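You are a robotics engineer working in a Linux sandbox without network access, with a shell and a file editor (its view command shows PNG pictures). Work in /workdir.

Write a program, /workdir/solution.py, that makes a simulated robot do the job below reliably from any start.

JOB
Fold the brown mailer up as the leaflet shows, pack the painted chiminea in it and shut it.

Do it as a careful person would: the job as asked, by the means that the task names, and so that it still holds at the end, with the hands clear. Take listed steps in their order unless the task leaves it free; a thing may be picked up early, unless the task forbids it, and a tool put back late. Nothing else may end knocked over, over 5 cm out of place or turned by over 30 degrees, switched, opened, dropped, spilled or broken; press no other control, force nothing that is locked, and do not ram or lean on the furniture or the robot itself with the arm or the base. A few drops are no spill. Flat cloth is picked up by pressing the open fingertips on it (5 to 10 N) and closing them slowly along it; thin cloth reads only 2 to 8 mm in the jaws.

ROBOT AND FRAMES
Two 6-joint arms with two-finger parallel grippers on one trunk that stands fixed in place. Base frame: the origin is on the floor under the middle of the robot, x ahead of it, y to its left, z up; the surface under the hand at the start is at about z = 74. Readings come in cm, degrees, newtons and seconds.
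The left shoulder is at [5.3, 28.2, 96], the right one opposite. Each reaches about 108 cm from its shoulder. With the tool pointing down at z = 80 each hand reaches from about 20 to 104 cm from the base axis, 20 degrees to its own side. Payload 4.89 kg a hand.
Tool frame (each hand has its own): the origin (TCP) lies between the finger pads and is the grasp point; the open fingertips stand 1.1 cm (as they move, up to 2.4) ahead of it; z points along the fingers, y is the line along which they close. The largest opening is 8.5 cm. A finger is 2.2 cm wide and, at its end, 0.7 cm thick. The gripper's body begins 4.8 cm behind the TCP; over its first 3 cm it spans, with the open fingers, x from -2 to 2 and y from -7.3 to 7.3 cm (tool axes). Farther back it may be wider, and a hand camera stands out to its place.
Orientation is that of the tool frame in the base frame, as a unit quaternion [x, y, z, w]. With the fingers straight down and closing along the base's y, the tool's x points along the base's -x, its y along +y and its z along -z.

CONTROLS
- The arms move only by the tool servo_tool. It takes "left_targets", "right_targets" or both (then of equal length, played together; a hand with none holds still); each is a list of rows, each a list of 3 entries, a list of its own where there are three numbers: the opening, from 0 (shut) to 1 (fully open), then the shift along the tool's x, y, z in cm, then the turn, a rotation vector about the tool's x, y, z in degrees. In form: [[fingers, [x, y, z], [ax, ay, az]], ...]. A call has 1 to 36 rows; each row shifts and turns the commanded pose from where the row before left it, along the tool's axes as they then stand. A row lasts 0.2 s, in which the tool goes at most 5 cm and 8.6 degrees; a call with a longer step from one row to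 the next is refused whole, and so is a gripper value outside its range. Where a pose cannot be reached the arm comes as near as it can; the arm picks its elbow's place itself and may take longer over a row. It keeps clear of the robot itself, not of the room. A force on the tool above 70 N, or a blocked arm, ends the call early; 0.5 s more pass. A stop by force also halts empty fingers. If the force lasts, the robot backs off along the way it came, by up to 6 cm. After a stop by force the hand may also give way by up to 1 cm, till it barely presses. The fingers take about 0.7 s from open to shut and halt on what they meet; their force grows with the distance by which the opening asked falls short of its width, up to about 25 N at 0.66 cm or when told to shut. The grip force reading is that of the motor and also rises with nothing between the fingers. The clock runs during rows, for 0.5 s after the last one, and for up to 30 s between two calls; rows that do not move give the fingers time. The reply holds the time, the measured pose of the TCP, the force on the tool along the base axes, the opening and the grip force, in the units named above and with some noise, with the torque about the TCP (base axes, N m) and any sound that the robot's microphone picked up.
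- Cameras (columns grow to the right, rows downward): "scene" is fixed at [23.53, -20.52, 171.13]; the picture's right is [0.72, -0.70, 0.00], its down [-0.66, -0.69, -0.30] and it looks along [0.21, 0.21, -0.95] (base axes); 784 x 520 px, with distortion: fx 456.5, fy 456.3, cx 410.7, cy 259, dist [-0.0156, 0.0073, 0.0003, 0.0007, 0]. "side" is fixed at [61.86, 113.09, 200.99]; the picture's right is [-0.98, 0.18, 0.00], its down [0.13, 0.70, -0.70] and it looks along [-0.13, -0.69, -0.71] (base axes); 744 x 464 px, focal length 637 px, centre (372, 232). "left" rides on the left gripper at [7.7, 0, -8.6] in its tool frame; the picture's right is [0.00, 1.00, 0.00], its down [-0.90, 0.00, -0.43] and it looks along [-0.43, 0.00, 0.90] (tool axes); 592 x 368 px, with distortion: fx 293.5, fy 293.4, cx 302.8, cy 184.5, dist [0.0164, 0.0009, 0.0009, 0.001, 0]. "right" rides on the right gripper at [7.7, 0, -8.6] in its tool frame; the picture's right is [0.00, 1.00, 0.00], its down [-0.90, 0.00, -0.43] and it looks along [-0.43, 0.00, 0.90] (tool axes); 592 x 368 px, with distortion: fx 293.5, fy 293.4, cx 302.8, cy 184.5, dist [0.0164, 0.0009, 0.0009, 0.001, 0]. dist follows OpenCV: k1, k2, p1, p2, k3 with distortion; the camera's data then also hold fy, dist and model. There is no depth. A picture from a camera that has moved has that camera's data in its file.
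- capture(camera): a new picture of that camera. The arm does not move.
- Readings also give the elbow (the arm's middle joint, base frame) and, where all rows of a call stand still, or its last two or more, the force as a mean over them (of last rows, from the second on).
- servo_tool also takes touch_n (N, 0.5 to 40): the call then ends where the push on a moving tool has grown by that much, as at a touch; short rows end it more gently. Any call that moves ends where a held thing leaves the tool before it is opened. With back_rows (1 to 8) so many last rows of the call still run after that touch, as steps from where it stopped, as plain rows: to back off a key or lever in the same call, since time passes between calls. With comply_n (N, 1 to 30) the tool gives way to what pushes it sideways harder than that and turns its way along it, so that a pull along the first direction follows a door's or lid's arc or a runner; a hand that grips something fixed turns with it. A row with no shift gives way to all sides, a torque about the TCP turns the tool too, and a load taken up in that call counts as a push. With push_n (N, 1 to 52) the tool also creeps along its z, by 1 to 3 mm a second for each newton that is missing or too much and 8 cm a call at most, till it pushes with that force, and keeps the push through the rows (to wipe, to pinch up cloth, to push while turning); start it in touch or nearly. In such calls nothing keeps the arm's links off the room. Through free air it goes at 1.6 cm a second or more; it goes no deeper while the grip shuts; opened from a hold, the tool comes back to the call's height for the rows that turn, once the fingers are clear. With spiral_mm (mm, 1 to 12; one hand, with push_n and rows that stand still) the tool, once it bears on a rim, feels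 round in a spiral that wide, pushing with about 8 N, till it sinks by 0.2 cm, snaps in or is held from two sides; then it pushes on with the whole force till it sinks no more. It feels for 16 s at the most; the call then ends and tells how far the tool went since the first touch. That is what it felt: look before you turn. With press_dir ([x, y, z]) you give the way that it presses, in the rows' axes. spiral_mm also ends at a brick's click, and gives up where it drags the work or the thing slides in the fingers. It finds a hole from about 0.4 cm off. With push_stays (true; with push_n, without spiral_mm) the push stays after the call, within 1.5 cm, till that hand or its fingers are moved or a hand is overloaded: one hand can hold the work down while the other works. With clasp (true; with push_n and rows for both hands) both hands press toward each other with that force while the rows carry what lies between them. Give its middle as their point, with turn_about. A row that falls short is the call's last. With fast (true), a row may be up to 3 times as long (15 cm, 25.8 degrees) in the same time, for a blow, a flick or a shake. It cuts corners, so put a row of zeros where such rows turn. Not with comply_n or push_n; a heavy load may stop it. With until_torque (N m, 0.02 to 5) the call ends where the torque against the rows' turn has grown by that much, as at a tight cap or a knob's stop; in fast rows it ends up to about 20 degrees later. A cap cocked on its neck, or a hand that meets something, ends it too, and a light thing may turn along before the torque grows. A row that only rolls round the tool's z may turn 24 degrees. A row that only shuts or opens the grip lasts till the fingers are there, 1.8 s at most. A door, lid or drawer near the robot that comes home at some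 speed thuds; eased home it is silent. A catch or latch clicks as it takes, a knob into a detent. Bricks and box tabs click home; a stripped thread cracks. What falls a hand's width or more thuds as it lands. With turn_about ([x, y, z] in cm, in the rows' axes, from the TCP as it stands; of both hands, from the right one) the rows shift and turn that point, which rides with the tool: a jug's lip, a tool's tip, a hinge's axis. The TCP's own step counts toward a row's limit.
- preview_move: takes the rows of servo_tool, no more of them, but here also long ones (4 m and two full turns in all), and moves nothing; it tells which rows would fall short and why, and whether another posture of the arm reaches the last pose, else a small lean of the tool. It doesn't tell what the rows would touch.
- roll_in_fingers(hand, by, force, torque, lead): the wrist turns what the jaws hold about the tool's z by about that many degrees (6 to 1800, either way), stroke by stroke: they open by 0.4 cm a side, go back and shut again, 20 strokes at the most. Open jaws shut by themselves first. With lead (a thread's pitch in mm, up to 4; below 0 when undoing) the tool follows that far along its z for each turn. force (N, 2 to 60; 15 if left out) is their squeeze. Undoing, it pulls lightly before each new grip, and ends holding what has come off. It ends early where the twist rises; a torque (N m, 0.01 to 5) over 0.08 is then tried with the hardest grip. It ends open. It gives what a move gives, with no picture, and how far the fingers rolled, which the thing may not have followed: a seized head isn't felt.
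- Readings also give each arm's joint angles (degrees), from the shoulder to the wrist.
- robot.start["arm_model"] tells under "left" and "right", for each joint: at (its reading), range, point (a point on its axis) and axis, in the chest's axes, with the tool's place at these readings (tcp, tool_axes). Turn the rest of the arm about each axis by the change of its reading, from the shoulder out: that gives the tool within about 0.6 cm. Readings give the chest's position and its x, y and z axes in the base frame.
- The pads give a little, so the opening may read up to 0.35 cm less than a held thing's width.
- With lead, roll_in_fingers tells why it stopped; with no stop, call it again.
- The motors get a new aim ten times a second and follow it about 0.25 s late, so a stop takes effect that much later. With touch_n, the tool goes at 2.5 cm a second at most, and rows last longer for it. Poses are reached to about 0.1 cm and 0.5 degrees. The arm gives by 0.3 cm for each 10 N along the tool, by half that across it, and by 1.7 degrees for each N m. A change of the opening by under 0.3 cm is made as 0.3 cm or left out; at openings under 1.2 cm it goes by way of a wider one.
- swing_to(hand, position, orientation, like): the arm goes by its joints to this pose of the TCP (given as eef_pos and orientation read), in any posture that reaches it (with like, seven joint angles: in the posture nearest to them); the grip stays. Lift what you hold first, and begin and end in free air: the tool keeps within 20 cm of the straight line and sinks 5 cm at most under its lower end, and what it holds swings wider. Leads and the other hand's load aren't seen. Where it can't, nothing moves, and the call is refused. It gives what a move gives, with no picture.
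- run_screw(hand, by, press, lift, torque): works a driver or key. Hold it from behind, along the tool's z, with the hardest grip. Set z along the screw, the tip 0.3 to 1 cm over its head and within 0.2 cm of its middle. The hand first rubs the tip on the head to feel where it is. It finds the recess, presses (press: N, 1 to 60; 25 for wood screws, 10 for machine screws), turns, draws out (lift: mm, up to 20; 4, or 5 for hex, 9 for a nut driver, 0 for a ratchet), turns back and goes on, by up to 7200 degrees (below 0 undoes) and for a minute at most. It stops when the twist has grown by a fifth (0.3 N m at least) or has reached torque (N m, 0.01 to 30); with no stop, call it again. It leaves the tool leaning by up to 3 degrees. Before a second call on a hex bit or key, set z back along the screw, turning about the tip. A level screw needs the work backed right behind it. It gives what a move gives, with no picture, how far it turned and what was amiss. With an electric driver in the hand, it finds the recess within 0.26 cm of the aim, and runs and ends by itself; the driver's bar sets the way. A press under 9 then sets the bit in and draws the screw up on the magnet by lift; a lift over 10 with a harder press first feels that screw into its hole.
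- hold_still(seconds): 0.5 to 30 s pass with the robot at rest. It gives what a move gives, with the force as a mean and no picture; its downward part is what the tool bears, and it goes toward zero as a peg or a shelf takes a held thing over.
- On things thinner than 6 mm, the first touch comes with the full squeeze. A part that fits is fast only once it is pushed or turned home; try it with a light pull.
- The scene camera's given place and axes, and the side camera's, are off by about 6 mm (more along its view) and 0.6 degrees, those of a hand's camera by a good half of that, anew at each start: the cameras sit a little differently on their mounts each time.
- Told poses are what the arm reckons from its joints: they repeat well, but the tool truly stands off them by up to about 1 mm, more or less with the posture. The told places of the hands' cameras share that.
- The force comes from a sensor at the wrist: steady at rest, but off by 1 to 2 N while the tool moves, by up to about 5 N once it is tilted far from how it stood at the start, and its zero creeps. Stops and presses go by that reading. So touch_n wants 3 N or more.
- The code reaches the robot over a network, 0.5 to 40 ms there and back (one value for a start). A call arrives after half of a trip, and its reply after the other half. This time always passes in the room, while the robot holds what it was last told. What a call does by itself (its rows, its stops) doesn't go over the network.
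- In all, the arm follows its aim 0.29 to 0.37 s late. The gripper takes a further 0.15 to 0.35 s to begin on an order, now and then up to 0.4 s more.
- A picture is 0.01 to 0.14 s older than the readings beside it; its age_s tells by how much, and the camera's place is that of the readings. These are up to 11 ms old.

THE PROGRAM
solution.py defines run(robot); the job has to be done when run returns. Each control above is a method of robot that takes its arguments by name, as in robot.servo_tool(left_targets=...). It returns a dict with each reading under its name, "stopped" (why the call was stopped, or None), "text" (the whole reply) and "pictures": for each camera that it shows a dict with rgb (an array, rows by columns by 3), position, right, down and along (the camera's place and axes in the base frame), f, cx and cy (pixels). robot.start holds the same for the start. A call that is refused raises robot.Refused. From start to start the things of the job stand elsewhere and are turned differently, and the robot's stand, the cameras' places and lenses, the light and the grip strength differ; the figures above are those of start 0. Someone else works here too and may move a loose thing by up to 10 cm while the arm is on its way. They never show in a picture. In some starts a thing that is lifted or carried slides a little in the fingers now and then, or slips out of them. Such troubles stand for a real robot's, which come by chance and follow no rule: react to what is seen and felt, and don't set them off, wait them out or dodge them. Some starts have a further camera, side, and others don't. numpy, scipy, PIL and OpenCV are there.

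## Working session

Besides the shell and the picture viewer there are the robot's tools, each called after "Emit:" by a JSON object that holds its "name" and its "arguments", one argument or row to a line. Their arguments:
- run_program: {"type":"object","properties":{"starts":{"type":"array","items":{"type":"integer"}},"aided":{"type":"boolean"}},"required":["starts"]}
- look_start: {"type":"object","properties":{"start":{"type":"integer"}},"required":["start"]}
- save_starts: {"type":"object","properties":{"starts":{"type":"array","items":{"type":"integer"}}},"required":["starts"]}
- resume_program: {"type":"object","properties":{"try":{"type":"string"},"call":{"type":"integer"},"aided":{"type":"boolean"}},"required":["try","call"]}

Start 0 reads:
time_s: 0.0
left_eef_pos: [69.26, 25.23, 99.35]
left_orientation: [0.0, 1.0, 0.0, 0.0]
left_contact_force: [0.0, 0.0, 0.0]
left_ft_torque: [0.0, 0.0, 0.0]
left_grip_width: 8.51
left_grasp_force: 0.1
left_joint angles: [3.0, 23.0, 0.0, 84.2, 107.2, 90.0, 3.0]
left_elbow: [22.49, 40.41, 135.11]
right_eef_pos: [49.86, -25.67, 106.46]
right_orientation: [0.0, 1.0, 0.0, 0.0]
right_contact_force: [0.0, 0.0, 0.0]
right_ft_torque: [0.0, 0.0, 0.0]
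right_grip_width: 8.51
right_grasp_force: 0.0
right_joint angles: [3.8, -4.9, 0.0, 106.2, 101.3, 90.0, 3.8]
right_elbow: [2.4, -41.52, 138.29]
chest position: [0.02, 0.01, 96.0]
chest axes: [[1.0, 0.0, 0.0], [0.0, 1.0, 0.0], [0.0, 0.0, 1.0]]
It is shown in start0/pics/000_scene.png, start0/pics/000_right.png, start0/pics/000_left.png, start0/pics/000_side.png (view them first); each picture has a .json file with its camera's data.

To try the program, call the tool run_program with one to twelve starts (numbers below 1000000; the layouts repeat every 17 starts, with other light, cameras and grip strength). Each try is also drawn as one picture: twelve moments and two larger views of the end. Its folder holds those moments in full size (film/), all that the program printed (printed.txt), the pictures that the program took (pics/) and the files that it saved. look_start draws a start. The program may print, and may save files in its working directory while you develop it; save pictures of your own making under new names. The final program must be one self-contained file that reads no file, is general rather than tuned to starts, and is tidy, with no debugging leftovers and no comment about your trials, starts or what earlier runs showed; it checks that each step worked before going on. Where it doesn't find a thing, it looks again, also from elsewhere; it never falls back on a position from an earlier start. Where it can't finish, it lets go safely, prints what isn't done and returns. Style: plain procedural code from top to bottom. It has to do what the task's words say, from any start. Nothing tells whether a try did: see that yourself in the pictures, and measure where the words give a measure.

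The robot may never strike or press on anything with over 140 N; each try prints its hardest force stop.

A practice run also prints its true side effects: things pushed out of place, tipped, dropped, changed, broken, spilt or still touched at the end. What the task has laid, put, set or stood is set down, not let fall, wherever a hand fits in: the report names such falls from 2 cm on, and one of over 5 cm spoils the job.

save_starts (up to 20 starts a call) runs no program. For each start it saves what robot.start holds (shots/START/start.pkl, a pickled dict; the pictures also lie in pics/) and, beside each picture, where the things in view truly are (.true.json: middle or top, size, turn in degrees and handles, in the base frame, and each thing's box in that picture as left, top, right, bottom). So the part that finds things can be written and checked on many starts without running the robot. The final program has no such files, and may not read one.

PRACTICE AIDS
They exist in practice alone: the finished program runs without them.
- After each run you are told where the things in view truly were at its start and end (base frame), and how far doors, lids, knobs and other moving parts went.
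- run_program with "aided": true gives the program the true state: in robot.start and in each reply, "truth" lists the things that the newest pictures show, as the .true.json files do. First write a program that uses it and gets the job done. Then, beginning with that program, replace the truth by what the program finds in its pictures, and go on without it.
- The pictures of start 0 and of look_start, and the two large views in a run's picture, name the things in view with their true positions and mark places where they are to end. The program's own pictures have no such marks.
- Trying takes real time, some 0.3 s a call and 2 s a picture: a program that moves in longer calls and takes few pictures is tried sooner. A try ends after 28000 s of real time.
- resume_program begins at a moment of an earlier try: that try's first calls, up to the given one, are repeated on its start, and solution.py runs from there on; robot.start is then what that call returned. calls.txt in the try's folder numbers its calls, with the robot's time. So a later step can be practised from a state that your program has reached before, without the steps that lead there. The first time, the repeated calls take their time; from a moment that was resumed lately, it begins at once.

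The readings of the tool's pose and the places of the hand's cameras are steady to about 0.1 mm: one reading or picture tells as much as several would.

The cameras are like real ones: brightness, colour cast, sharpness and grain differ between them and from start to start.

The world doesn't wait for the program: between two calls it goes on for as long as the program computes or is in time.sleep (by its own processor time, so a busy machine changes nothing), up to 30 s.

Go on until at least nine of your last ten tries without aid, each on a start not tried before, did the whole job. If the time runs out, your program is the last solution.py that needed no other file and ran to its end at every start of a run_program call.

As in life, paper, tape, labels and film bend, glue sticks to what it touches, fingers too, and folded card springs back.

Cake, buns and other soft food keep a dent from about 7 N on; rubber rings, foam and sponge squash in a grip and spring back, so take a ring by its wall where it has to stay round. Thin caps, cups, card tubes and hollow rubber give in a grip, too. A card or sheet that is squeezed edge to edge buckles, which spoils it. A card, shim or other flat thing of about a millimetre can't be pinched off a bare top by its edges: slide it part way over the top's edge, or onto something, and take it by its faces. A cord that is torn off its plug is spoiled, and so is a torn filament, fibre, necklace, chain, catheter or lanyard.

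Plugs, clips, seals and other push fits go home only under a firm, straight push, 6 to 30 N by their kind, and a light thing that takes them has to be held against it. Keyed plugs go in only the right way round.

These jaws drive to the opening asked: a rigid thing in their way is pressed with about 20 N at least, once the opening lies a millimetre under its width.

```bash
cd /workdir; ls -laR . | head -50; cat start0/pics/*.json; nproc; free -g; python3 -c "import sys,cv2,scipy,numpy;print(sys.version,cv2.__version__,scipy.__version__,numpy.__version__)"; pip list 2>/dev/null
```

```text
.:
total 16
drwxr-xr-x  4 agent agent 4096 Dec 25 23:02 .
drwxr-xr-x 22 root  root  4096 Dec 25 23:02 ..
drwxr-xr-x  2 agent agent 4096 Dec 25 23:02 pics
drwxr-xr-x  3 agent agent 4096 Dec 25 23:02 start0

./pics:
total 8
drwxr-xr-x 2 agent agent 4096 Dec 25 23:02 .
drwxr-xr-x 4 agent agent 4096 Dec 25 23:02 ..

./start0:
total 12
drwxr-xr-x 3 agent agent 4096 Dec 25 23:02 .
drwxr-xr-x 4 agent agent 4096 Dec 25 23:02 ..
drwxr-xr-x 2 agent agent 4096 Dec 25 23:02 pics

./start0/pics:
total 1824
drwxr-xr-x 2 agent agent   4096 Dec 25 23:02 .
drwxr-xr-x 3 agent agent   4096 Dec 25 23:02 ..
-rw-r--r-- 1 agent agent    268 Jan  1  1970 000_left.json
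-rw-r--r-- 1 agent agent 318016 Jan  1  1970 000_left.png
-rw-r--r-- 1 agent agent    270 Jan  1  1970 000_right.json
-rw-r--r-- 1 agent agent 290762 Jan  1  1970 000_right.png
-rw-r--r-- 1 agent agent    274 Jan  1  1970 000_scene.json
-rw-r--r-- 1 agent agent 644320 Jan  1  1970 000_scene.png
-rw-r--r-- 1 agent agent    196 Jan  1  1970 000_side.json
-rw-r--r-- 1 agent agent 583284 Jan  1  1970 000_side.png
{"position": [61.59, 25.21, 108.1], "right": [-0.0019, 1.0, 0.0013], "down": [0.9013, 0.0011, 0.4332], "along": [0.4332, 0.0021, -0.9013], "f": 293.5, "cx": 302.8, "cy": 184.5, "fy": 293.4, "dist": [0.0164, 0.0009, 0.0009, 0.001, 0], "model": "radial", "age_s": 0.022}{"position": [42.12, -25.78, 115.02], "right": [-0.0015, 1.0, 0.0014], "down": [0.9013, 0.0007, 0.4332], "along": [0.4332, 0.0019, -0.9013], "f": 293.5, "cx": 302.8, "cy": 184.5, "fy": 293.4, "dist": [0.0164, 0.0009, 0.0009, 0.001, 0], "model": "radial", "age_s": 0.033}{"position": [23.53, -20.52, 171.13], "right": [0.7183, -0.6957, 0.0], "down": [-0.6641, -0.6857, -0.2978], "along": [0.2072, 0.214, -0.9546], "f": 456.5, "cx": 410.7, "cy": 259.0, "fy": 456.3, "dist": [-0.0156, 0.0073, 0.0003, 0.0007, 0], "model": "radial", "age_s": 0.036}{"position": [61.86, 113.09, 200.99], "right": [-0.983, 0.1836, 0.0], "down": [0.1302, 0.6975, -0.7047], "along": [-0.1294, -0.6927, -0.7095], "f": 637.4, "cx": 372.0, "cy": 232.0, "age_s": 0.035}2
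               total        used        free      shared  buff/cache   available
Mem:               3           0           3           0           0           3
Swap:              0           0           0
3.13.15 (main, Aug  5 2026, 12:25:43) [GCC 15.3.0] 4.12.0 1.16.1 2.3.5
```

View /workdir/start0/pics/000_scene.png

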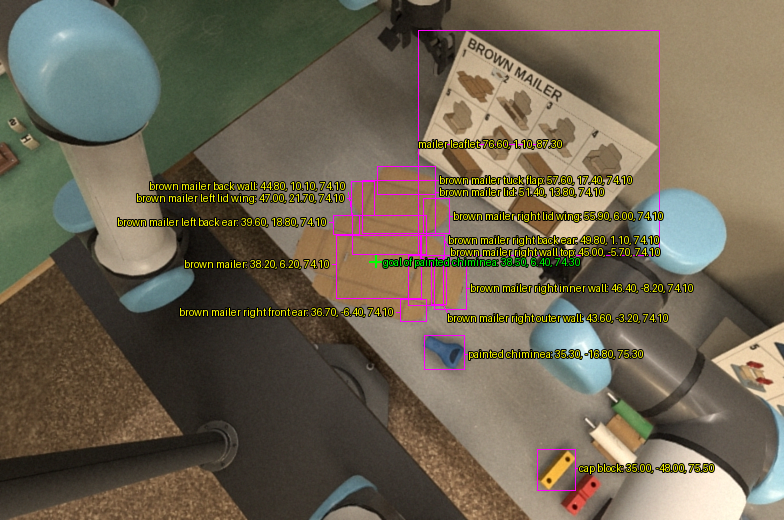

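View /workdir/start0/pics/000_right.png

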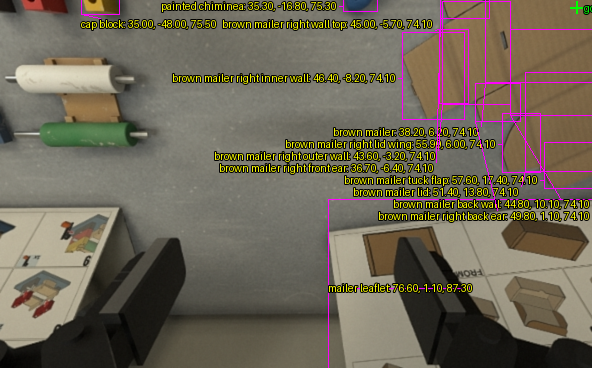

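View /workdir/start0/pics/000_left.png

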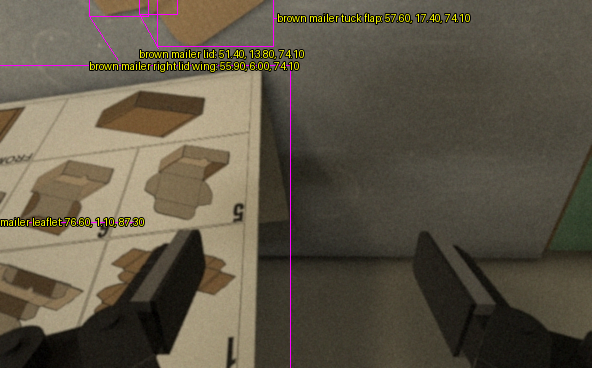

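View /workdir/start0/pics/000_side.png

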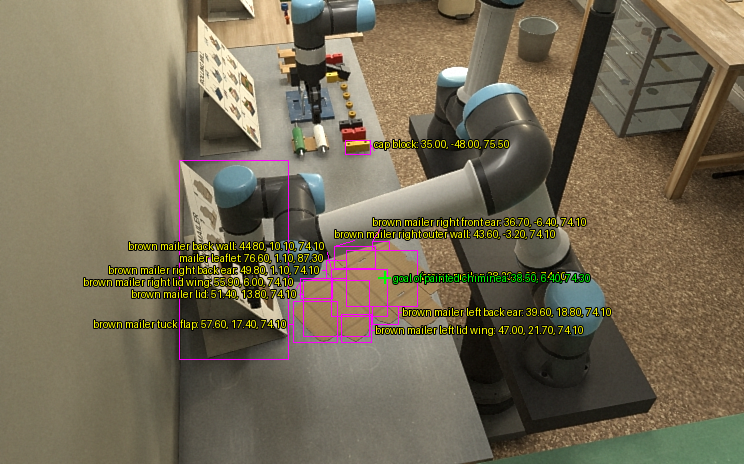

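Emit:
{"name": "save_starts", "arguments": {
  "starts": [0,1,2,3,4,5,6,7,8,9,10,11,12,13,14,15,16]
}}

```text
shots/0: start.pkl, pics/000_scene.true.json, pics/000_right.true.json, pics/000_left.true.json, pics/000_side.true.json
shots/1: start.pkl, pics/000_scene.true.json, pics/000_right.true.json, pics/000_left.true.json, pics/000_side.true.json
shots/2: start.pkl, pics/000_scene.true.json, pics/000_right.true.json, pics/000_left.true.json, pics/000_side.true.json
shots/3: start.pkl, pics/000_scene.true.json, pics/000_right.true.json, pics/000_left.true.json, pics/000_side.true.json
shots/4: start.pkl, pics/000_scene.true.json, pics/000_right.true.json, pics/000_left.true.json, pics/000_side.true.json
shots/5: start.pkl, pics/000_scene.true.json, pics/000_right.true.json, pics/000_left.true.json, pics/000_side.true.json
shots/6: start.pkl, pics/000_scene.true.json, pics/000_right.true.json, pics/000_left.true.json, pics/000_side.true.json
shots/7: start.pkl, pics/000_scene.true.json, pics/000_right.true.json, pics/000_left.true.json, pics/000_side.true.json
shots/8: start.pkl, pics/000_scene.true.json, pics/000_right.true.json, pics/000_left.true.json, pics/000_side.true.json
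shots/9: start.pkl, pics/000_scene.true.json, pics/000_right.true.json, pics/000_left.true.json, pics/000_side.true.json
shots/10: start.pkl, pics/000_scene.true.json, pics/000_right.true.json, pics/000_left.true.json, pics/000_side.true.json
shots/11: start.pkl, pics/000_scene.true.json, pics/000_right.true.json, pics/000_left.true.json, pics/000_side.true.json
shots/12: start.pkl, pics/000_scene.true.json, pics/000_right.true.json, pics/000_left.true.json, pics/000_side.true.json
shots/13: start.pkl, pics/000_scene.true.json, pics/000_right.true.json, pics/000_left.true.json, pics/000_side.true.json
shots/14: start.pkl, pics/000_scene.true.json, pics/000_right.true.json, pics/000_left.true.json, pics/000_side.true.json
shots/15: start.pkl, pics/000_scene.true.json, pics/000_right.true.json, pics/000_left.true.json, pics/000_side.true.json
shots/16: start.pkl, pics/000_scene.true.json, pics/000_right.true.json, pics/000_left.true.json, pics/000_side.true.json
```

```bash
cd /workdir; ls -R shots/0 pics; cat shots/0/pics/000_scene.true.json; echo; python3 -c "
import pickle
d=pickle.load(open('shots/0/start.pkl','rb'))
for k,v in d.items():
    if k=='pictures':
        for c,p in v.items(): print(c,{a:(b if a!='rgb' else b.shape) for a,b in p.items()})
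    else: print(k,repr(v))
"
```

```text
pics:

shots/0:
pics
start.pkl

shots/0/pics:
000_left.json
000_left.png
000_left.true.json
000_right.json
000_right.png
000_right.true.json
000_scene.json
000_scene.png
000_scene.true.json
000_side.json
000_side.png
000_side.true.json
{"time_s": 0.0, "things": [{"name": "brown mailer", "centre": [38.2, 6.2, 74.1], "size": [16.6, 10.3, 0.3], "yaw": -60.0, "tilt": 0, "foot_top_z": [74.0, 74.3], "box": [336, 235, 421, 298]}, {"name": "painted chiminea", "centre": [35.3, -16.8, 75.3], "size": [5.4, 8.1, 2.6], "yaw": 17.0, "tilt": 0, "foot_top_z": [74.0, 76.6], "box": [424, 335, 464, 369]}, {"name": "brown mailer inside", "top": [38.5, 6.4, 74.3], "size": [12.2, 7.6], "yaw": -60.0}, {"name": "brown mailer tuck flap", "centre": [57.6, 17.4, 74.1], "handles": [[58.8, 18.1, 74.1]], "moves": "turns", "axis": [0.5, -0.87, 0.0], "pivot": [55.7, 16.3, 74.1], "now": -0.0, "shut_open": [90.0, 0.0], "box": [377, 166, 435, 194]}, {"name": "mailer leaflet", "centre": [76.6, 1.1, 87.3], "size": [42.0, 19.3, 26.5], "yaw": -82.0, "tilt": 0, "foot_top_z": [74.0, 100.5], "box": [418, 30, 659, 255]}, {"name": "brown mailer lid", "centre": [51.4, 13.8, 74.1], "moves": "turns", "axis": [0.5, -0.87, 0.0], "pivot": [47.0, 11.3, 74.1], "now": -0.0, "shut_open": [90.0, 0.0], "box": [362, 180, 435, 233]}, {"name": "brown mailer left lid wing", "centre": [47.0, 21.7, 74.1], "handles": [[47.1, 23.6, 74.1]], "moves": "turns", "axis": [0.87, 0.5, 0.0], "pivot": [47.6, 20.0, 74.1], "now": 0.0, "shut_open": [90.0, 0.0], "box": [351, 181, 374, 215]}, {"name": "brown mailer right lid wing", "centre": [55.9, 6.0, 74.1], "handles": [[57.7, 5.2, 74.1]], "moves": "turns", "axis": [-0.87, -0.5, 0.0], "pivot": [54.8, 7.5, 74.1], "now": 0.0, "shut_open": [90.0, 0.0], "box":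 [423, 198, 449, 233]}, {"name": "brown mailer right inner wall", "centre": [46.4, -8.2, 74.1], "handles": [[47.3, -9.7, 74.1]], "moves": "turns", "axis": [-0.87, -0.5, 0.0], "pivot": [45.2, -6.0, 74.1], "now": 0.0, "shut_open": [90.0, 0.0], "box": [434, 263, 466, 309]}, {"name": "brown mailer back wall", "centre": [44.8, 10.1, 74.1], "moves": "turns", "axis": [0.5, -0.87, 0.0], "pivot": [42.6, 8.8, 74.1], "now": -0.0, "shut_open": [90.0, 0.0], "box": [352, 215, 426, 254]}, {"name": "brown mailer right wall top", "centre": [45.0, -5.7, 74.1], "moves": "turns", "axis": [-0.87, -0.5, 0.0], "pivot": [44.8, -5.4, 74.1], "now": -0.0, "shut_open": [90.0, 0.0], "box": [431, 262, 446, 304]}, {"name": "brown mailer left back ear", "centre": [39.6, 18.8, 74.1], "handles": [[38.4, 20.1, 74.1]], "moves": "turns", "axis": [0.87, 0.5, 0.0], "pivot": [40.9, 17.0, 74.1], "now": 0.0, "shut_open": [90.0, 0.0], "box": [333, 215, 359, 234]}, {"name": "brown mailer right outer wall", "centre": [43.6, -3.2, 74.1], "moves": "turns", "axis": [-0.87, -0.5, 0.0], "pivot": [42.3, -1.0, 74.1], "now": -0.0, "shut_open": [90.0, 0.0], "box": [408, 255, 443, 305]}, {"name": "brown mailer right front ear", "centre": [36.7, -6.4, 74.1], "handles": [[37.9, -7.7, 74.1]], "moves": "turns", "axis": [-0.87, -0.5, 0.0], "pivot": [35.4, -4.6, 74.1], "now": -0.0, "shut_open": [90.0, 0.0], "box": [400, 299, 426, 321]}, {"name": "brown mailer right back ear", "centre": [49.8, 1.1, 74.1], "handles": [[50.3, -0.6, 74.1]], "moves": "turns", "axis": [-0.87, -0.5, 0.0], "pivot": [48.9, 3.2, 74.1], "now": 0.0, "shut_open": [90.0, 0.0], "box": [420, 235, 444, 258]}, {"name": "cap block", "centre": [35.0, -48.0, 75.5], "size": [2.0, 7.8, 3.0], "yaw": -90.0, "tilt": 0, "foot_top_z": [74.0, 77.0], "box": [537, 449, 575, 490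]}]}
stopped None
text 'time_s: 0.0\nleft_eef_pos: [69.26, 25.23, 99.35]\nleft_orientation: [0.0, 1.0, 0.0, 0.0]\nleft_contact_force: [0.0, 0.0, 0.0]\nleft_ft_torque: [0.0, 0.0, 0.0]\nleft_grip_width: 8.51\nleft_grasp_force: 0.1\nleft_joint angles: [3.0, 23.0, 0.0, 84.2, 107.2, 90.0, 3.0]\nleft_elbow: [22.49, 40.41, 135.11]\nright_eef_pos: [49.86, -25.67, 106.46]\nright_orientation: [0.0, 1.0, 0.0, 0.0]\nright_contact_force: [0.0, 0.0, 0.0]\nright_ft_torque: [0.0, 0.0, 0.0]\nright_grip_width: 8.51\nright_grasp_force: 0.0\nright_joint angles: [3.8, -4.9, 0.0, 106.2, 101.3, 90.0, 3.8]\nright_elbow: [2.4, -41.52, 138.29]\nchest position: [0.02, 0.01, 96.0]\nchest axes: [[1.0, 0.0, 0.0], [0.0, 1.0, 0.0], [0.0, 0.0, 1.0]]'
time_s 0.0
left_eef_pos [69.26, 25.23, 99.35]
left_orientation [0.0, 1.0, 0.0, 0.0]
left_contact_force [0.0, 0.0, 0.0]
left_ft_torque [0.0, 0.0, 0.0]
left_grip_width 8.51
left_grasp_force 0.1
left_joint angles [3.0, 23.0, 0.0, 84.2, 107.2, 90.0, 3.0]
left_elbow [22.49, 40.41, 135.11]
right_eef_pos [49.86, -25.67, 106.46]
right_orientation [0.0, 1.0, 0.0, 0.0]
right_contact_force [0.0, 0.0, 0.0]
right_ft_torque [0.0, 0.0, 0.0]
right_grip_width 8.51
right_grasp_force 0.0
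right_joint angles [3.8, -4.9, 0.0, 106.2, 101.3, 90.0, 3.8]
right_elbow [2.4, -41.52, 138.29]
chest position [0.02, 0.01, 96.0]
chest axes [[1.0, 0.0, 0.0], [0.0, 1.0, 0.0], [0.0, 0.0, 1.0]]
scene {'position': array([ 23.53, -20.52, 171.13]), 'right': array([ 0.7183, -0.6957,  0.    ]), 'down': array([-0.6641, -0.6857, -0.2978]), 'along': array([ 0.2072,  0.214 , -0.9546]), 'f': 456.5, 'cx': 410.7, 'cy': 259.0, 'fy': 456.3, 'dist': array([-0.0156,  0.0073,  0.0003,  0.0007,  0.    ]), 'model': 'radial', 'age_s': 0.036, 'rgb': (520, 784, 3)}
right {'position': array([ 42.12, -25.78, 115.02]), 'right': array([-0.0015,  1.    ,  0.0014]), 'down': array([9.013e-01, 7.000e-04, 4.332e-01]), 'along': array([ 0.4332,  0.0019, -0.9013]), 'f': 293.5, 'cx': 302.8, 'cy': 184.5, 'fy': 293.4, 'dist': array([0.0164, 0.0009, 0.0009, 0.001 , 0.    ]), 'model': 'radial', 'age_s': 0.033, 'rgb': (368, 592, 3)}
left {'position': array([ 61.59,  25.21, 108.1 ]), 'right': array([-0.0019,  1.    ,  0.0013]), 'down': array([0.9013, 0.0011, 0.4332]), 'along': array([ 0.4332,  0.0021, -0.9013]), 'f': 293.5, 'cx': 302.8, 'cy': 184.5, 'fy': 293.4, 'dist': array([0.0164, 0.0009, 0.0009, 0.001 , 0.    ]), 'model': 'radial', 'age_s': 0.022, 'rgb': (368, 592, 3)}
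side {'position': array([ 61.86, 113.09, 200.99]), 'right': array([-0.983 ,  0.1836,  0.    ]), 'down': array([ 0.1302,  0.6975, -0.7047]), 'along': array([-0.1294, -0.6927, -0.7095]), 'f': 637.4, 'cx': 372.0, 'cy': 232.0, 'age_s': 0.035, 'rgb': (464, 744, 3)}
arm_model {'left': {'at': [3.03, 23.0, 0.0, 84.16, 107.18, 89.99, 3.04], 'range': [[-170.0, 170.0], [-95.0, 112.0], [0.0, 0.0], [2.0, 164.0], [-66.0, 273.0], [-170.0, 170.0], [-175.0, 175.0]], 'point': [[6.0, 42.0, 0.0], [5.27, 28.22, 0.0], [5.27, 28.22, 0.0], [22.55, 40.42, 39.12], [59.95, 38.45, 27.55], [59.28, 25.76, 27.55], [69.27, 25.23, 17.55]], 'axis': [[0.0, 0.0, -1.0], [0.0528, 0.9986, 0.0], [0.0, 0.0, 0.0], [0.0528, 0.9986, 0.0], [-0.0528, -0.9986, 0.0], [0.9986, -0.0528, 0.0002], [-0.0002, 0.0003, 1.0]], 'slides': [False, False, False, False, False, False, False], 'tcp': [69.27, 25.23, 3.35], 'tool_axes': [[-1.0, -0.0002, -0.0002], [-0.0002, 1.0, -0.0003], [0.0002, -0.0003, -1.0]]}, 'right': {'at': [3.8, -4.86, 0.0, 106.16, 101.3, 90.01, 3.8], 'range': [[-170.0, 170.0], [-95.0, 112.0], [0.0, 0.0], [2.0, 164.0], [-66.0, 273.0], [-170.0, 170.0], [-175.0, 175.0]], 'point': [[6.0, -42.0, 0.0], [5.09, -28.23, 0.0], [5.09, -28.23, 0.0], [2.36, -41.54, 42.35], [40.72, -39.0, 34.67], [39.88, -26.32, 34.67], [49.86, -25.66, 24.67]], 'axis': [[0.0, 0.0, 1.0], [-0.0662, 0.9978, 0.0], [0.0, 0.0, 0.0], [-0.0662, 0.9978, 0.0], [0.0662, -0.9978, 0.0], [-0.9978, -0.0662, 0.0], [0.0, -0.0002, -1.0]], 'slides': [False, False, False, False, False, False, False], 'tcp': [49.86, -25.67, 10.46], 'tool_axes': [[-1.0, 0.0001, 0.0], [0.0001, 1.0, -0.0002], [0.0, -0.0002, -1.0]]}}
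```

```bash
cd /workdir; python3 -c "
import json,pickle,glob
for s in range(17):
    th={}
    for c in ['scene','side','left','right']:
        for t in json.load(open(f'shots/{s}/pics/000_{c}.true.json'))['things']: th[t['name']]=t
    d=pickle.load(open(f'shots/{s}/start.pkl','rb'))
    print(s,d['left_eef_pos'],d['right_eef_pos'],d['chest position'],list(d['pictures']),d['pictures']['scene']['position'],d['pictures']['scene']['rgb'].shape,d['pictures']['left']['rgb'].shape,d['pictures']['left']['f'])
    for n,t in th.items():
        if 'moves' not in t: print('   ',n,t.get('centre',t.get('top')),t['size'],t['yaw'])
"
python3 -c "
import cv2,numpy as np
for k in range(3):
  ims=[]
  for s in range(6*k,6*k+6):
    if s>16: ims.append(np.zeros((520,784,3),np.uint8)); continue
    im=cv2.imread(f'shots/{s}/pics/000_scene.png'); im=cv2.resize(im,(784,520)); cv2.putText(im,str(s),(10,30),0,1,(0,0,255),2); ims.append(im)
  cv2.imwrite(f'/tmp/m{k}.png',np.vstack([np.hstack(ims[0:2]),np.hstack(ims[2:4]),np.hstack(ims[4:6])]))
"
```

```text
0 [69.26, 25.23, 99.35] [49.86, -25.67, 106.46] [0.02, 0.01, 96.0] ['scene', 'right', 'left', 'side'] [ 23.53 -20.52 171.13] (520, 784, 3) (368, 592, 3) 293.5
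    brown mailer [38.2, 6.2, 74.1] [16.6, 10.3, 0.3] -60.0
    painted chiminea [35.3, -16.8, 75.3] [5.4, 8.1, 2.6] 17.0
    brown mailer inside [38.5, 6.4, 74.3] [12.2, 7.6] -60.0
    mailer leaflet [76.6, 1.1, 87.3] [42.0, 19.3, 26.5] -82.0
    cap block [35.0, -48.0, 75.5] [2.0, 7.8, 3.0] -90.0
1 [54.04, 30.24, 108.14] [60.31, -18.49, 101.99] [0.0, -0.02, 96.0] ['scene', 'right', 'left', 'side'] [ 19.3    0.55 172.81] (520, 784, 3) (368, 592, 3) 293.5
    brown mailer [33.5, 13.4, 74.1] [16.6, 10.3, 0.3] -108.0
    painted chiminea [49.2, -11.1, 75.3] [5.4, 8.1, 2.6] -53.0
    brown mailer inside [33.9, 13.3, 74.3] [12.2, 7.6] -108.0
    mailer leaflet [71.1, 16.5, 87.3] [42.0, 19.3, 26.5] -93.0
    drive roller [48.1, -49.5, 76.2] [3.2, 3.2, 17.6] 179.0
2 [53.32, 17.23, 101.35] [67.91, -35.31, 102.24] [-0.0, -0.0, 96.01] ['scene', 'right', 'left', 'side'] [ 22.33 -30.28 175.59] (520, 784, 3) (368, 592, 3) 293.5
    brown mailer [45.1, 6.2, 74.1] [16.6, 10.3, 0.3] -126.0
    painted chiminea [38.2, -18.1, 75.3] [5.4, 8.1, 2.6] -80.0
    brown mailer inside [45.4, 5.9, 74.3] [12.2, 7.6] -126.0
    drive roller [58.1, -49.5, 76.2] [3.2, 3.2, 17.6] 179.0
    roller rest [54.5, -48.5, 74.6] [7.0, 11.6, 1.2] -90.0
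    idle roller [51.1, -48.5, 76.2] [3.2, 3.2, 15.6] -179.0
    mailer leaflet [83.9, 15.1, 87.3] [42.0, 19.3, 26.5] -89.0
3 [59.16, 34.54, 97.86] [54.56, -12.73, 104.36] [0.01, -0.02, 96.0] ['scene', 'right', 'left', 'side'] [ 32.93  22.4  165.13] (520, 784, 3) (368, 592, 3) 293.5
    brown mailer [54.5, 10.9, 74.1] [16.6, 10.3, 0.3] -67.0
    painted chiminea [65.7, -10.7, 75.3] [5.4, 8.1, 2.6] -41.0
    brown mailer inside [54.9, 11.1, 74.3] [12.2, 7.6] -67.0
4 [48.85, 38.51, 103.43] [55.98, -2.73, 106.84] [0.01, -0.02, 96.01] ['scene', 'right', 'left', 'side'] [ 17.75  -1.5  166.67] (520, 784, 3) (368, 592, 3) 293.5
    brown mailer [46.7, 18.3, 74.1] [16.6, 10.3, 0.3] -43.0
    painted chiminea [36.3, -4.3, 75.3] [5.4, 8.1, 2.6] -175.0
    brown mailer inside [47.0, 18.6, 74.3] [12.2, 7.6] -43.0
5 [54.35, 40.32, 104.12] [55.77, -5.69, 99.47] [-0.01, 0.01, 96.01] ['scene', 'right', 'left', 'side'] [ 17.82  22.69 168.32] (520, 784, 3) (368, 592, 3) 293.5
    brown mailer [47.0, 20.1, 74.1] [16.6, 10.3, 0.3] -7.0
    painted chiminea [47.9, -3.9, 75.3] [5.4, 8.1, 2.6] 119.0
    brown mailer inside [47.0, 20.5, 74.3] [12.2, 7.6] -7.0
    cap block [40.0, -28.0, 75.5] [2.0, 7.8, 3.0] -90.0
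6 [69.24, 40.48, 101.3] [70.0, -33.55, 99.76] [-0.01, -0.0, 95.99] ['scene', 'right', 'left', 'side'] [ 35.31   5.95 177.75] (520, 784, 3) (368, 592, 3) 293.5
    brown mailer [50.1, 11.3, 74.1] [16.6, 10.3, 0.3] -40.0
    painted chiminea [55.4, -24.9, 75.3] [5.4, 8.1, 2.6] 173.0
    brown mailer inside [50.3, 11.6, 74.3] [12.2, 7.6] -40.0
    drive roller [58.1, -44.5, 76.2] [3.2, 3.2, 17.6] 179.0
    roller rest [54.5, -43.5, 74.6] [7.0, 11.6, 1.2] -90.0
    idle roller [51.1, -43.5, 76.2] [3.2, 3.2, 15.6] -179.0
    rolling mill leaflet [79.9, -65.0, 87.3] [42.0, 19.3, 26.5] -90.0
    mailer leaflet [84.7, 11.9, 87.3] [42.0, 19.3, 26.5] -90.0
    cap block [40.0, -38.0, 75.5] [2.0, 7.8, 3.0] -90.0
    spacer block [40.0, -44.0, 75.8] [2.0, 7.8, 3.7] -90.0
7 [69.91, 28.51, 97.96] [55.15, -27.65, 104.52] [-0.02, 0.0, 96.0] ['scene', 'right', 'left', 'side'] [ 17.48  -6.03 169.96] (520, 784, 3) (368, 592, 3) 293.5
    brown mailer [39.3, 5.3, 74.1] [16.6, 10.3, 0.3] -108.0
    painted chiminea [50.2, -14.9, 75.3] [5.4, 8.1, 2.6] -27.0
    brown mailer inside [39.6, 5.2, 74.3] [12.2, 7.6] -108.0
    mailer leaflet [74.1, 21.5, 87.3] [42.0, 19.3, 26.5] -74.0
    drive roller [53.1, -49.5, 76.2] [3.2, 3.2, 17.6] 179.0
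    idle roller [46.1, -48.5, 76.2] [3.2, 3.2, 15.6] -179.0
    roller rest [49.5, -48.5, 74.6] [7.0, 11.6, 1.2] -90.0
    cap block [35.0, -43.0, 75.5] [2.0, 7.8, 3.0] -90.0
8 [48.6, 34.02, 107.87] [60.15, -7.64, 97.29] [0.01, -0.01, 96.0] ['scene', 'right', 'left', 'side'] [ 27.94   2.49 173.98] (520, 784, 3) (368, 592, 3) 293.5
    brown mailer [53.1, 23.5, 74.1] [16.6, 10.3, 0.3] -144.0
    painted chiminea [46.2, -10.8, 75.3] [5.4, 8.1, 2.6] -42.0
    brown mailer inside [53.3, 23.2, 74.3] [12.2, 7.6] -144.0
    cap block [45.0, -33.0, 75.5] [2.0, 7.8, 3.0] -90.0
9 [56.72, 40.9, 101.34] [58.43, -10.93, 101.63] [-0.02, -0.01, 96.0] ['scene', 'right', 'left', 'side'] [ 15.99  18.27 169.65] (520, 784, 3) (368, 592, 3) 293.5
    brown mailer [40.4, 19.4, 74.1] [16.6, 10.3, 0.3] 6.0
    painted chiminea [40.8, -7.1, 75.3] [5.4, 8.1, 2.6] -54.0
    brown mailer inside [40.4, 19.8, 74.3] [12.2, 7.6] 6.0
    mailer leaflet [71.6, 10.5, 87.3] [42.0, 19.3, 26.5] -84.0
10 [47.42, 39.95, 104.74] [54.46, -13.11, 97.5] [0.0, -0.01, 95.99] ['scene', 'right', 'left', 'side'] [ 24.39  27.7  165.98] (520, 784, 3) (368, 592, 3) 293.5
    brown mailer [35.9, 14.7, 74.1] [16.6, 10.3, 0.3] -66.0
    painted chiminea [47.3, -5.3, 75.3] [5.4, 8.1, 2.6] -75.0
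    brown mailer inside [36.2, 14.8, 74.3] [12.2, 7.6] -66.0
    mailer leaflet [69.2, 4.7, 87.3] [42.0, 19.3, 26.5] -103.0
11 [70.04, 28.54, 102.16] [57.14, -22.57, 103.9] [-0.0, 0.0, 95.99] ['scene', 'right', 'left', 'side'] [ 23.5   -8.39 175.28] (520, 784, 3) (368, 592, 3) 293.5
    brown mailer [42.9, 8.1, 74.1] [16.6, 10.3, 0.3] -54.0
    painted chiminea [44.6, -29.4, 75.3] [5.4, 8.1, 2.6] -59.0
    brown mailer inside [43.2, 8.3, 74.3] [12.2, 7.6] -54.0
    mailer leaflet [77.1, 8.2, 87.3] [42.0, 19.3, 26.5] -94.0
    drive roller [53.1, -49.5, 76.2] [3.2, 3.2, 17.6] 179.0
    idle roller [46.1, -48.5, 76.2] [3.2, 3.2, 15.6] -179.0
12 [61.23, 23.28, 98.49] [53.32, -17.32, 107.16] [-0.01, 0.01, 96.0] ['scene', 'right', 'left', 'side'] [ 37.15  10.42 177.99] (520, 784, 3) (368, 592, 3) 293.5
    brown mailer [50.0, 1.9, 74.1] [16.6, 10.3, 0.3] -38.0
    painted chiminea [70.1, -6.1, 75.3] [5.4, 8.1, 2.6] 8.0
    brown mailer inside [50.2, 2.2, 74.3] [12.2, 7.6] -38.0
    mailer leaflet [89.2, 29.9, 87.3] [42.0, 19.3, 26.5] -90.0
13 [61.89, 18.77, 97.34] [59.64, -20.36, 102.33] [-0.01, -0.01, 95.99] ['scene', 'right', 'left', 'side'] [ -4.9  -17.52 200.2 ] (520, 784, 3) (368, 592, 3) 293.5
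    brown mailer [36.2, 4.4, 74.1] [16.6, 10.3, 0.3] 4.0
    painted chiminea [52.4, -17.1, 75.3] [5.4, 8.1, 2.6] 9.0
    brown mailer inside [36.1, 4.8, 74.3] [12.2, 7.6] 4.0
    mailer leaflet [72.5, 14.4, 87.3] [42.0, 19.3, 26.5] -93.0
    drive roller [48.1, -44.5, 76.2] [3.2, 3.2, 17.6] 179.0
    roller rest [44.5, -43.5, 74.6] [7.0, 11.6, 1.2] -90.0
    idle roller [41.1, -43.5, 76.2] [3.2, 3.2, 15.6] -179.0
14 [68.46, 31.39, 100.37] [56.35, -23.56, 107.85] [-0.0, 0.0, 96.01] ['scene', 'right', 'left', 'side'] [ 32.91 -15.61 173.1 ] (520, 784, 3) (368, 592, 3) 293.5
    brown mailer [54.4, 8.4, 74.1] [16.6, 10.3, 0.3] 30.0
    painted chiminea [63.7, -22.2, 75.3] [5.4, 8.1, 2.6] 67.0
    brown mailer inside [54.2, 8.7, 74.3] [12.2, 7.6] 30.0
    mailer leaflet [87.6, 24.6, 87.3] [42.0, 19.3, 26.5] -88.0
    cap block [45.0, -38.0, 75.5] [2.0, 7.8, 3.0] -90.0
    idle roller [56.1, -43.5, 76.2] [3.2, 3.2, 15.6] -179.0
    drive roller [63.1, -44.5, 76.2] [3.2, 3.2, 17.6] 179.0
15 [64.24, 32.11, 107.58] [55.27, -28.72, 105.56] [-0.01, -0.0, 95.99] ['scene', 'right', 'left', 'side'] [ 18.56  -5.99 173.38] (520, 784, 3) (368, 592, 3) 293.5
    brown mailer [41.5, 6.8, 74.1] [16.6, 10.3, 0.3] -158.0
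    painted chiminea [54.7, -22.8, 75.3] [5.4, 8.1, 2.6] -36.0
    brown mailer inside [41.7, 6.4, 74.3] [12.2, 7.6] -158.0
    drive roller [53.1, -54.5, 76.2] [3.2, 3.2, 17.6] 179.0
    idle roller [46.1, -53.5, 76.2] [3.2, 3.2, 15.6] -179.0
    roller rest [49.5, -53.5, 74.6] [7.0, 11.6, 1.2] -90.0
    cap block [35.0, -48.0, 75.5] [2.0, 7.8, 3.0] -90.0
    mailer leaflet [77.1, 0.2, 87.3] [42.0, 19.3, 26.5] -91.0
16 [53.97, 44.97, 107.84] [55.35, -8.91, 103.89] [-0.01, 0.02, 96.0] ['scene', 'right', 'left', 'side'] [  8.79   7.77 172.83] (520, 784, 3) (368, 592, 3) 293.5
    brown mailer [30.9, 16.0, 74.1] [16.6, 10.3, 0.3] -79.0
    painted chiminea [38.6, -10.2, 75.3] [5.4, 8.1, 2.6] -70.0
    brown mailer inside [31.3, 16.1, 74.3] [12.2, 7.6] -79.0
    mailer leaflet [70.3, 26.6, 87.3] [42.0, 19.3, 26.5] -94.0
```

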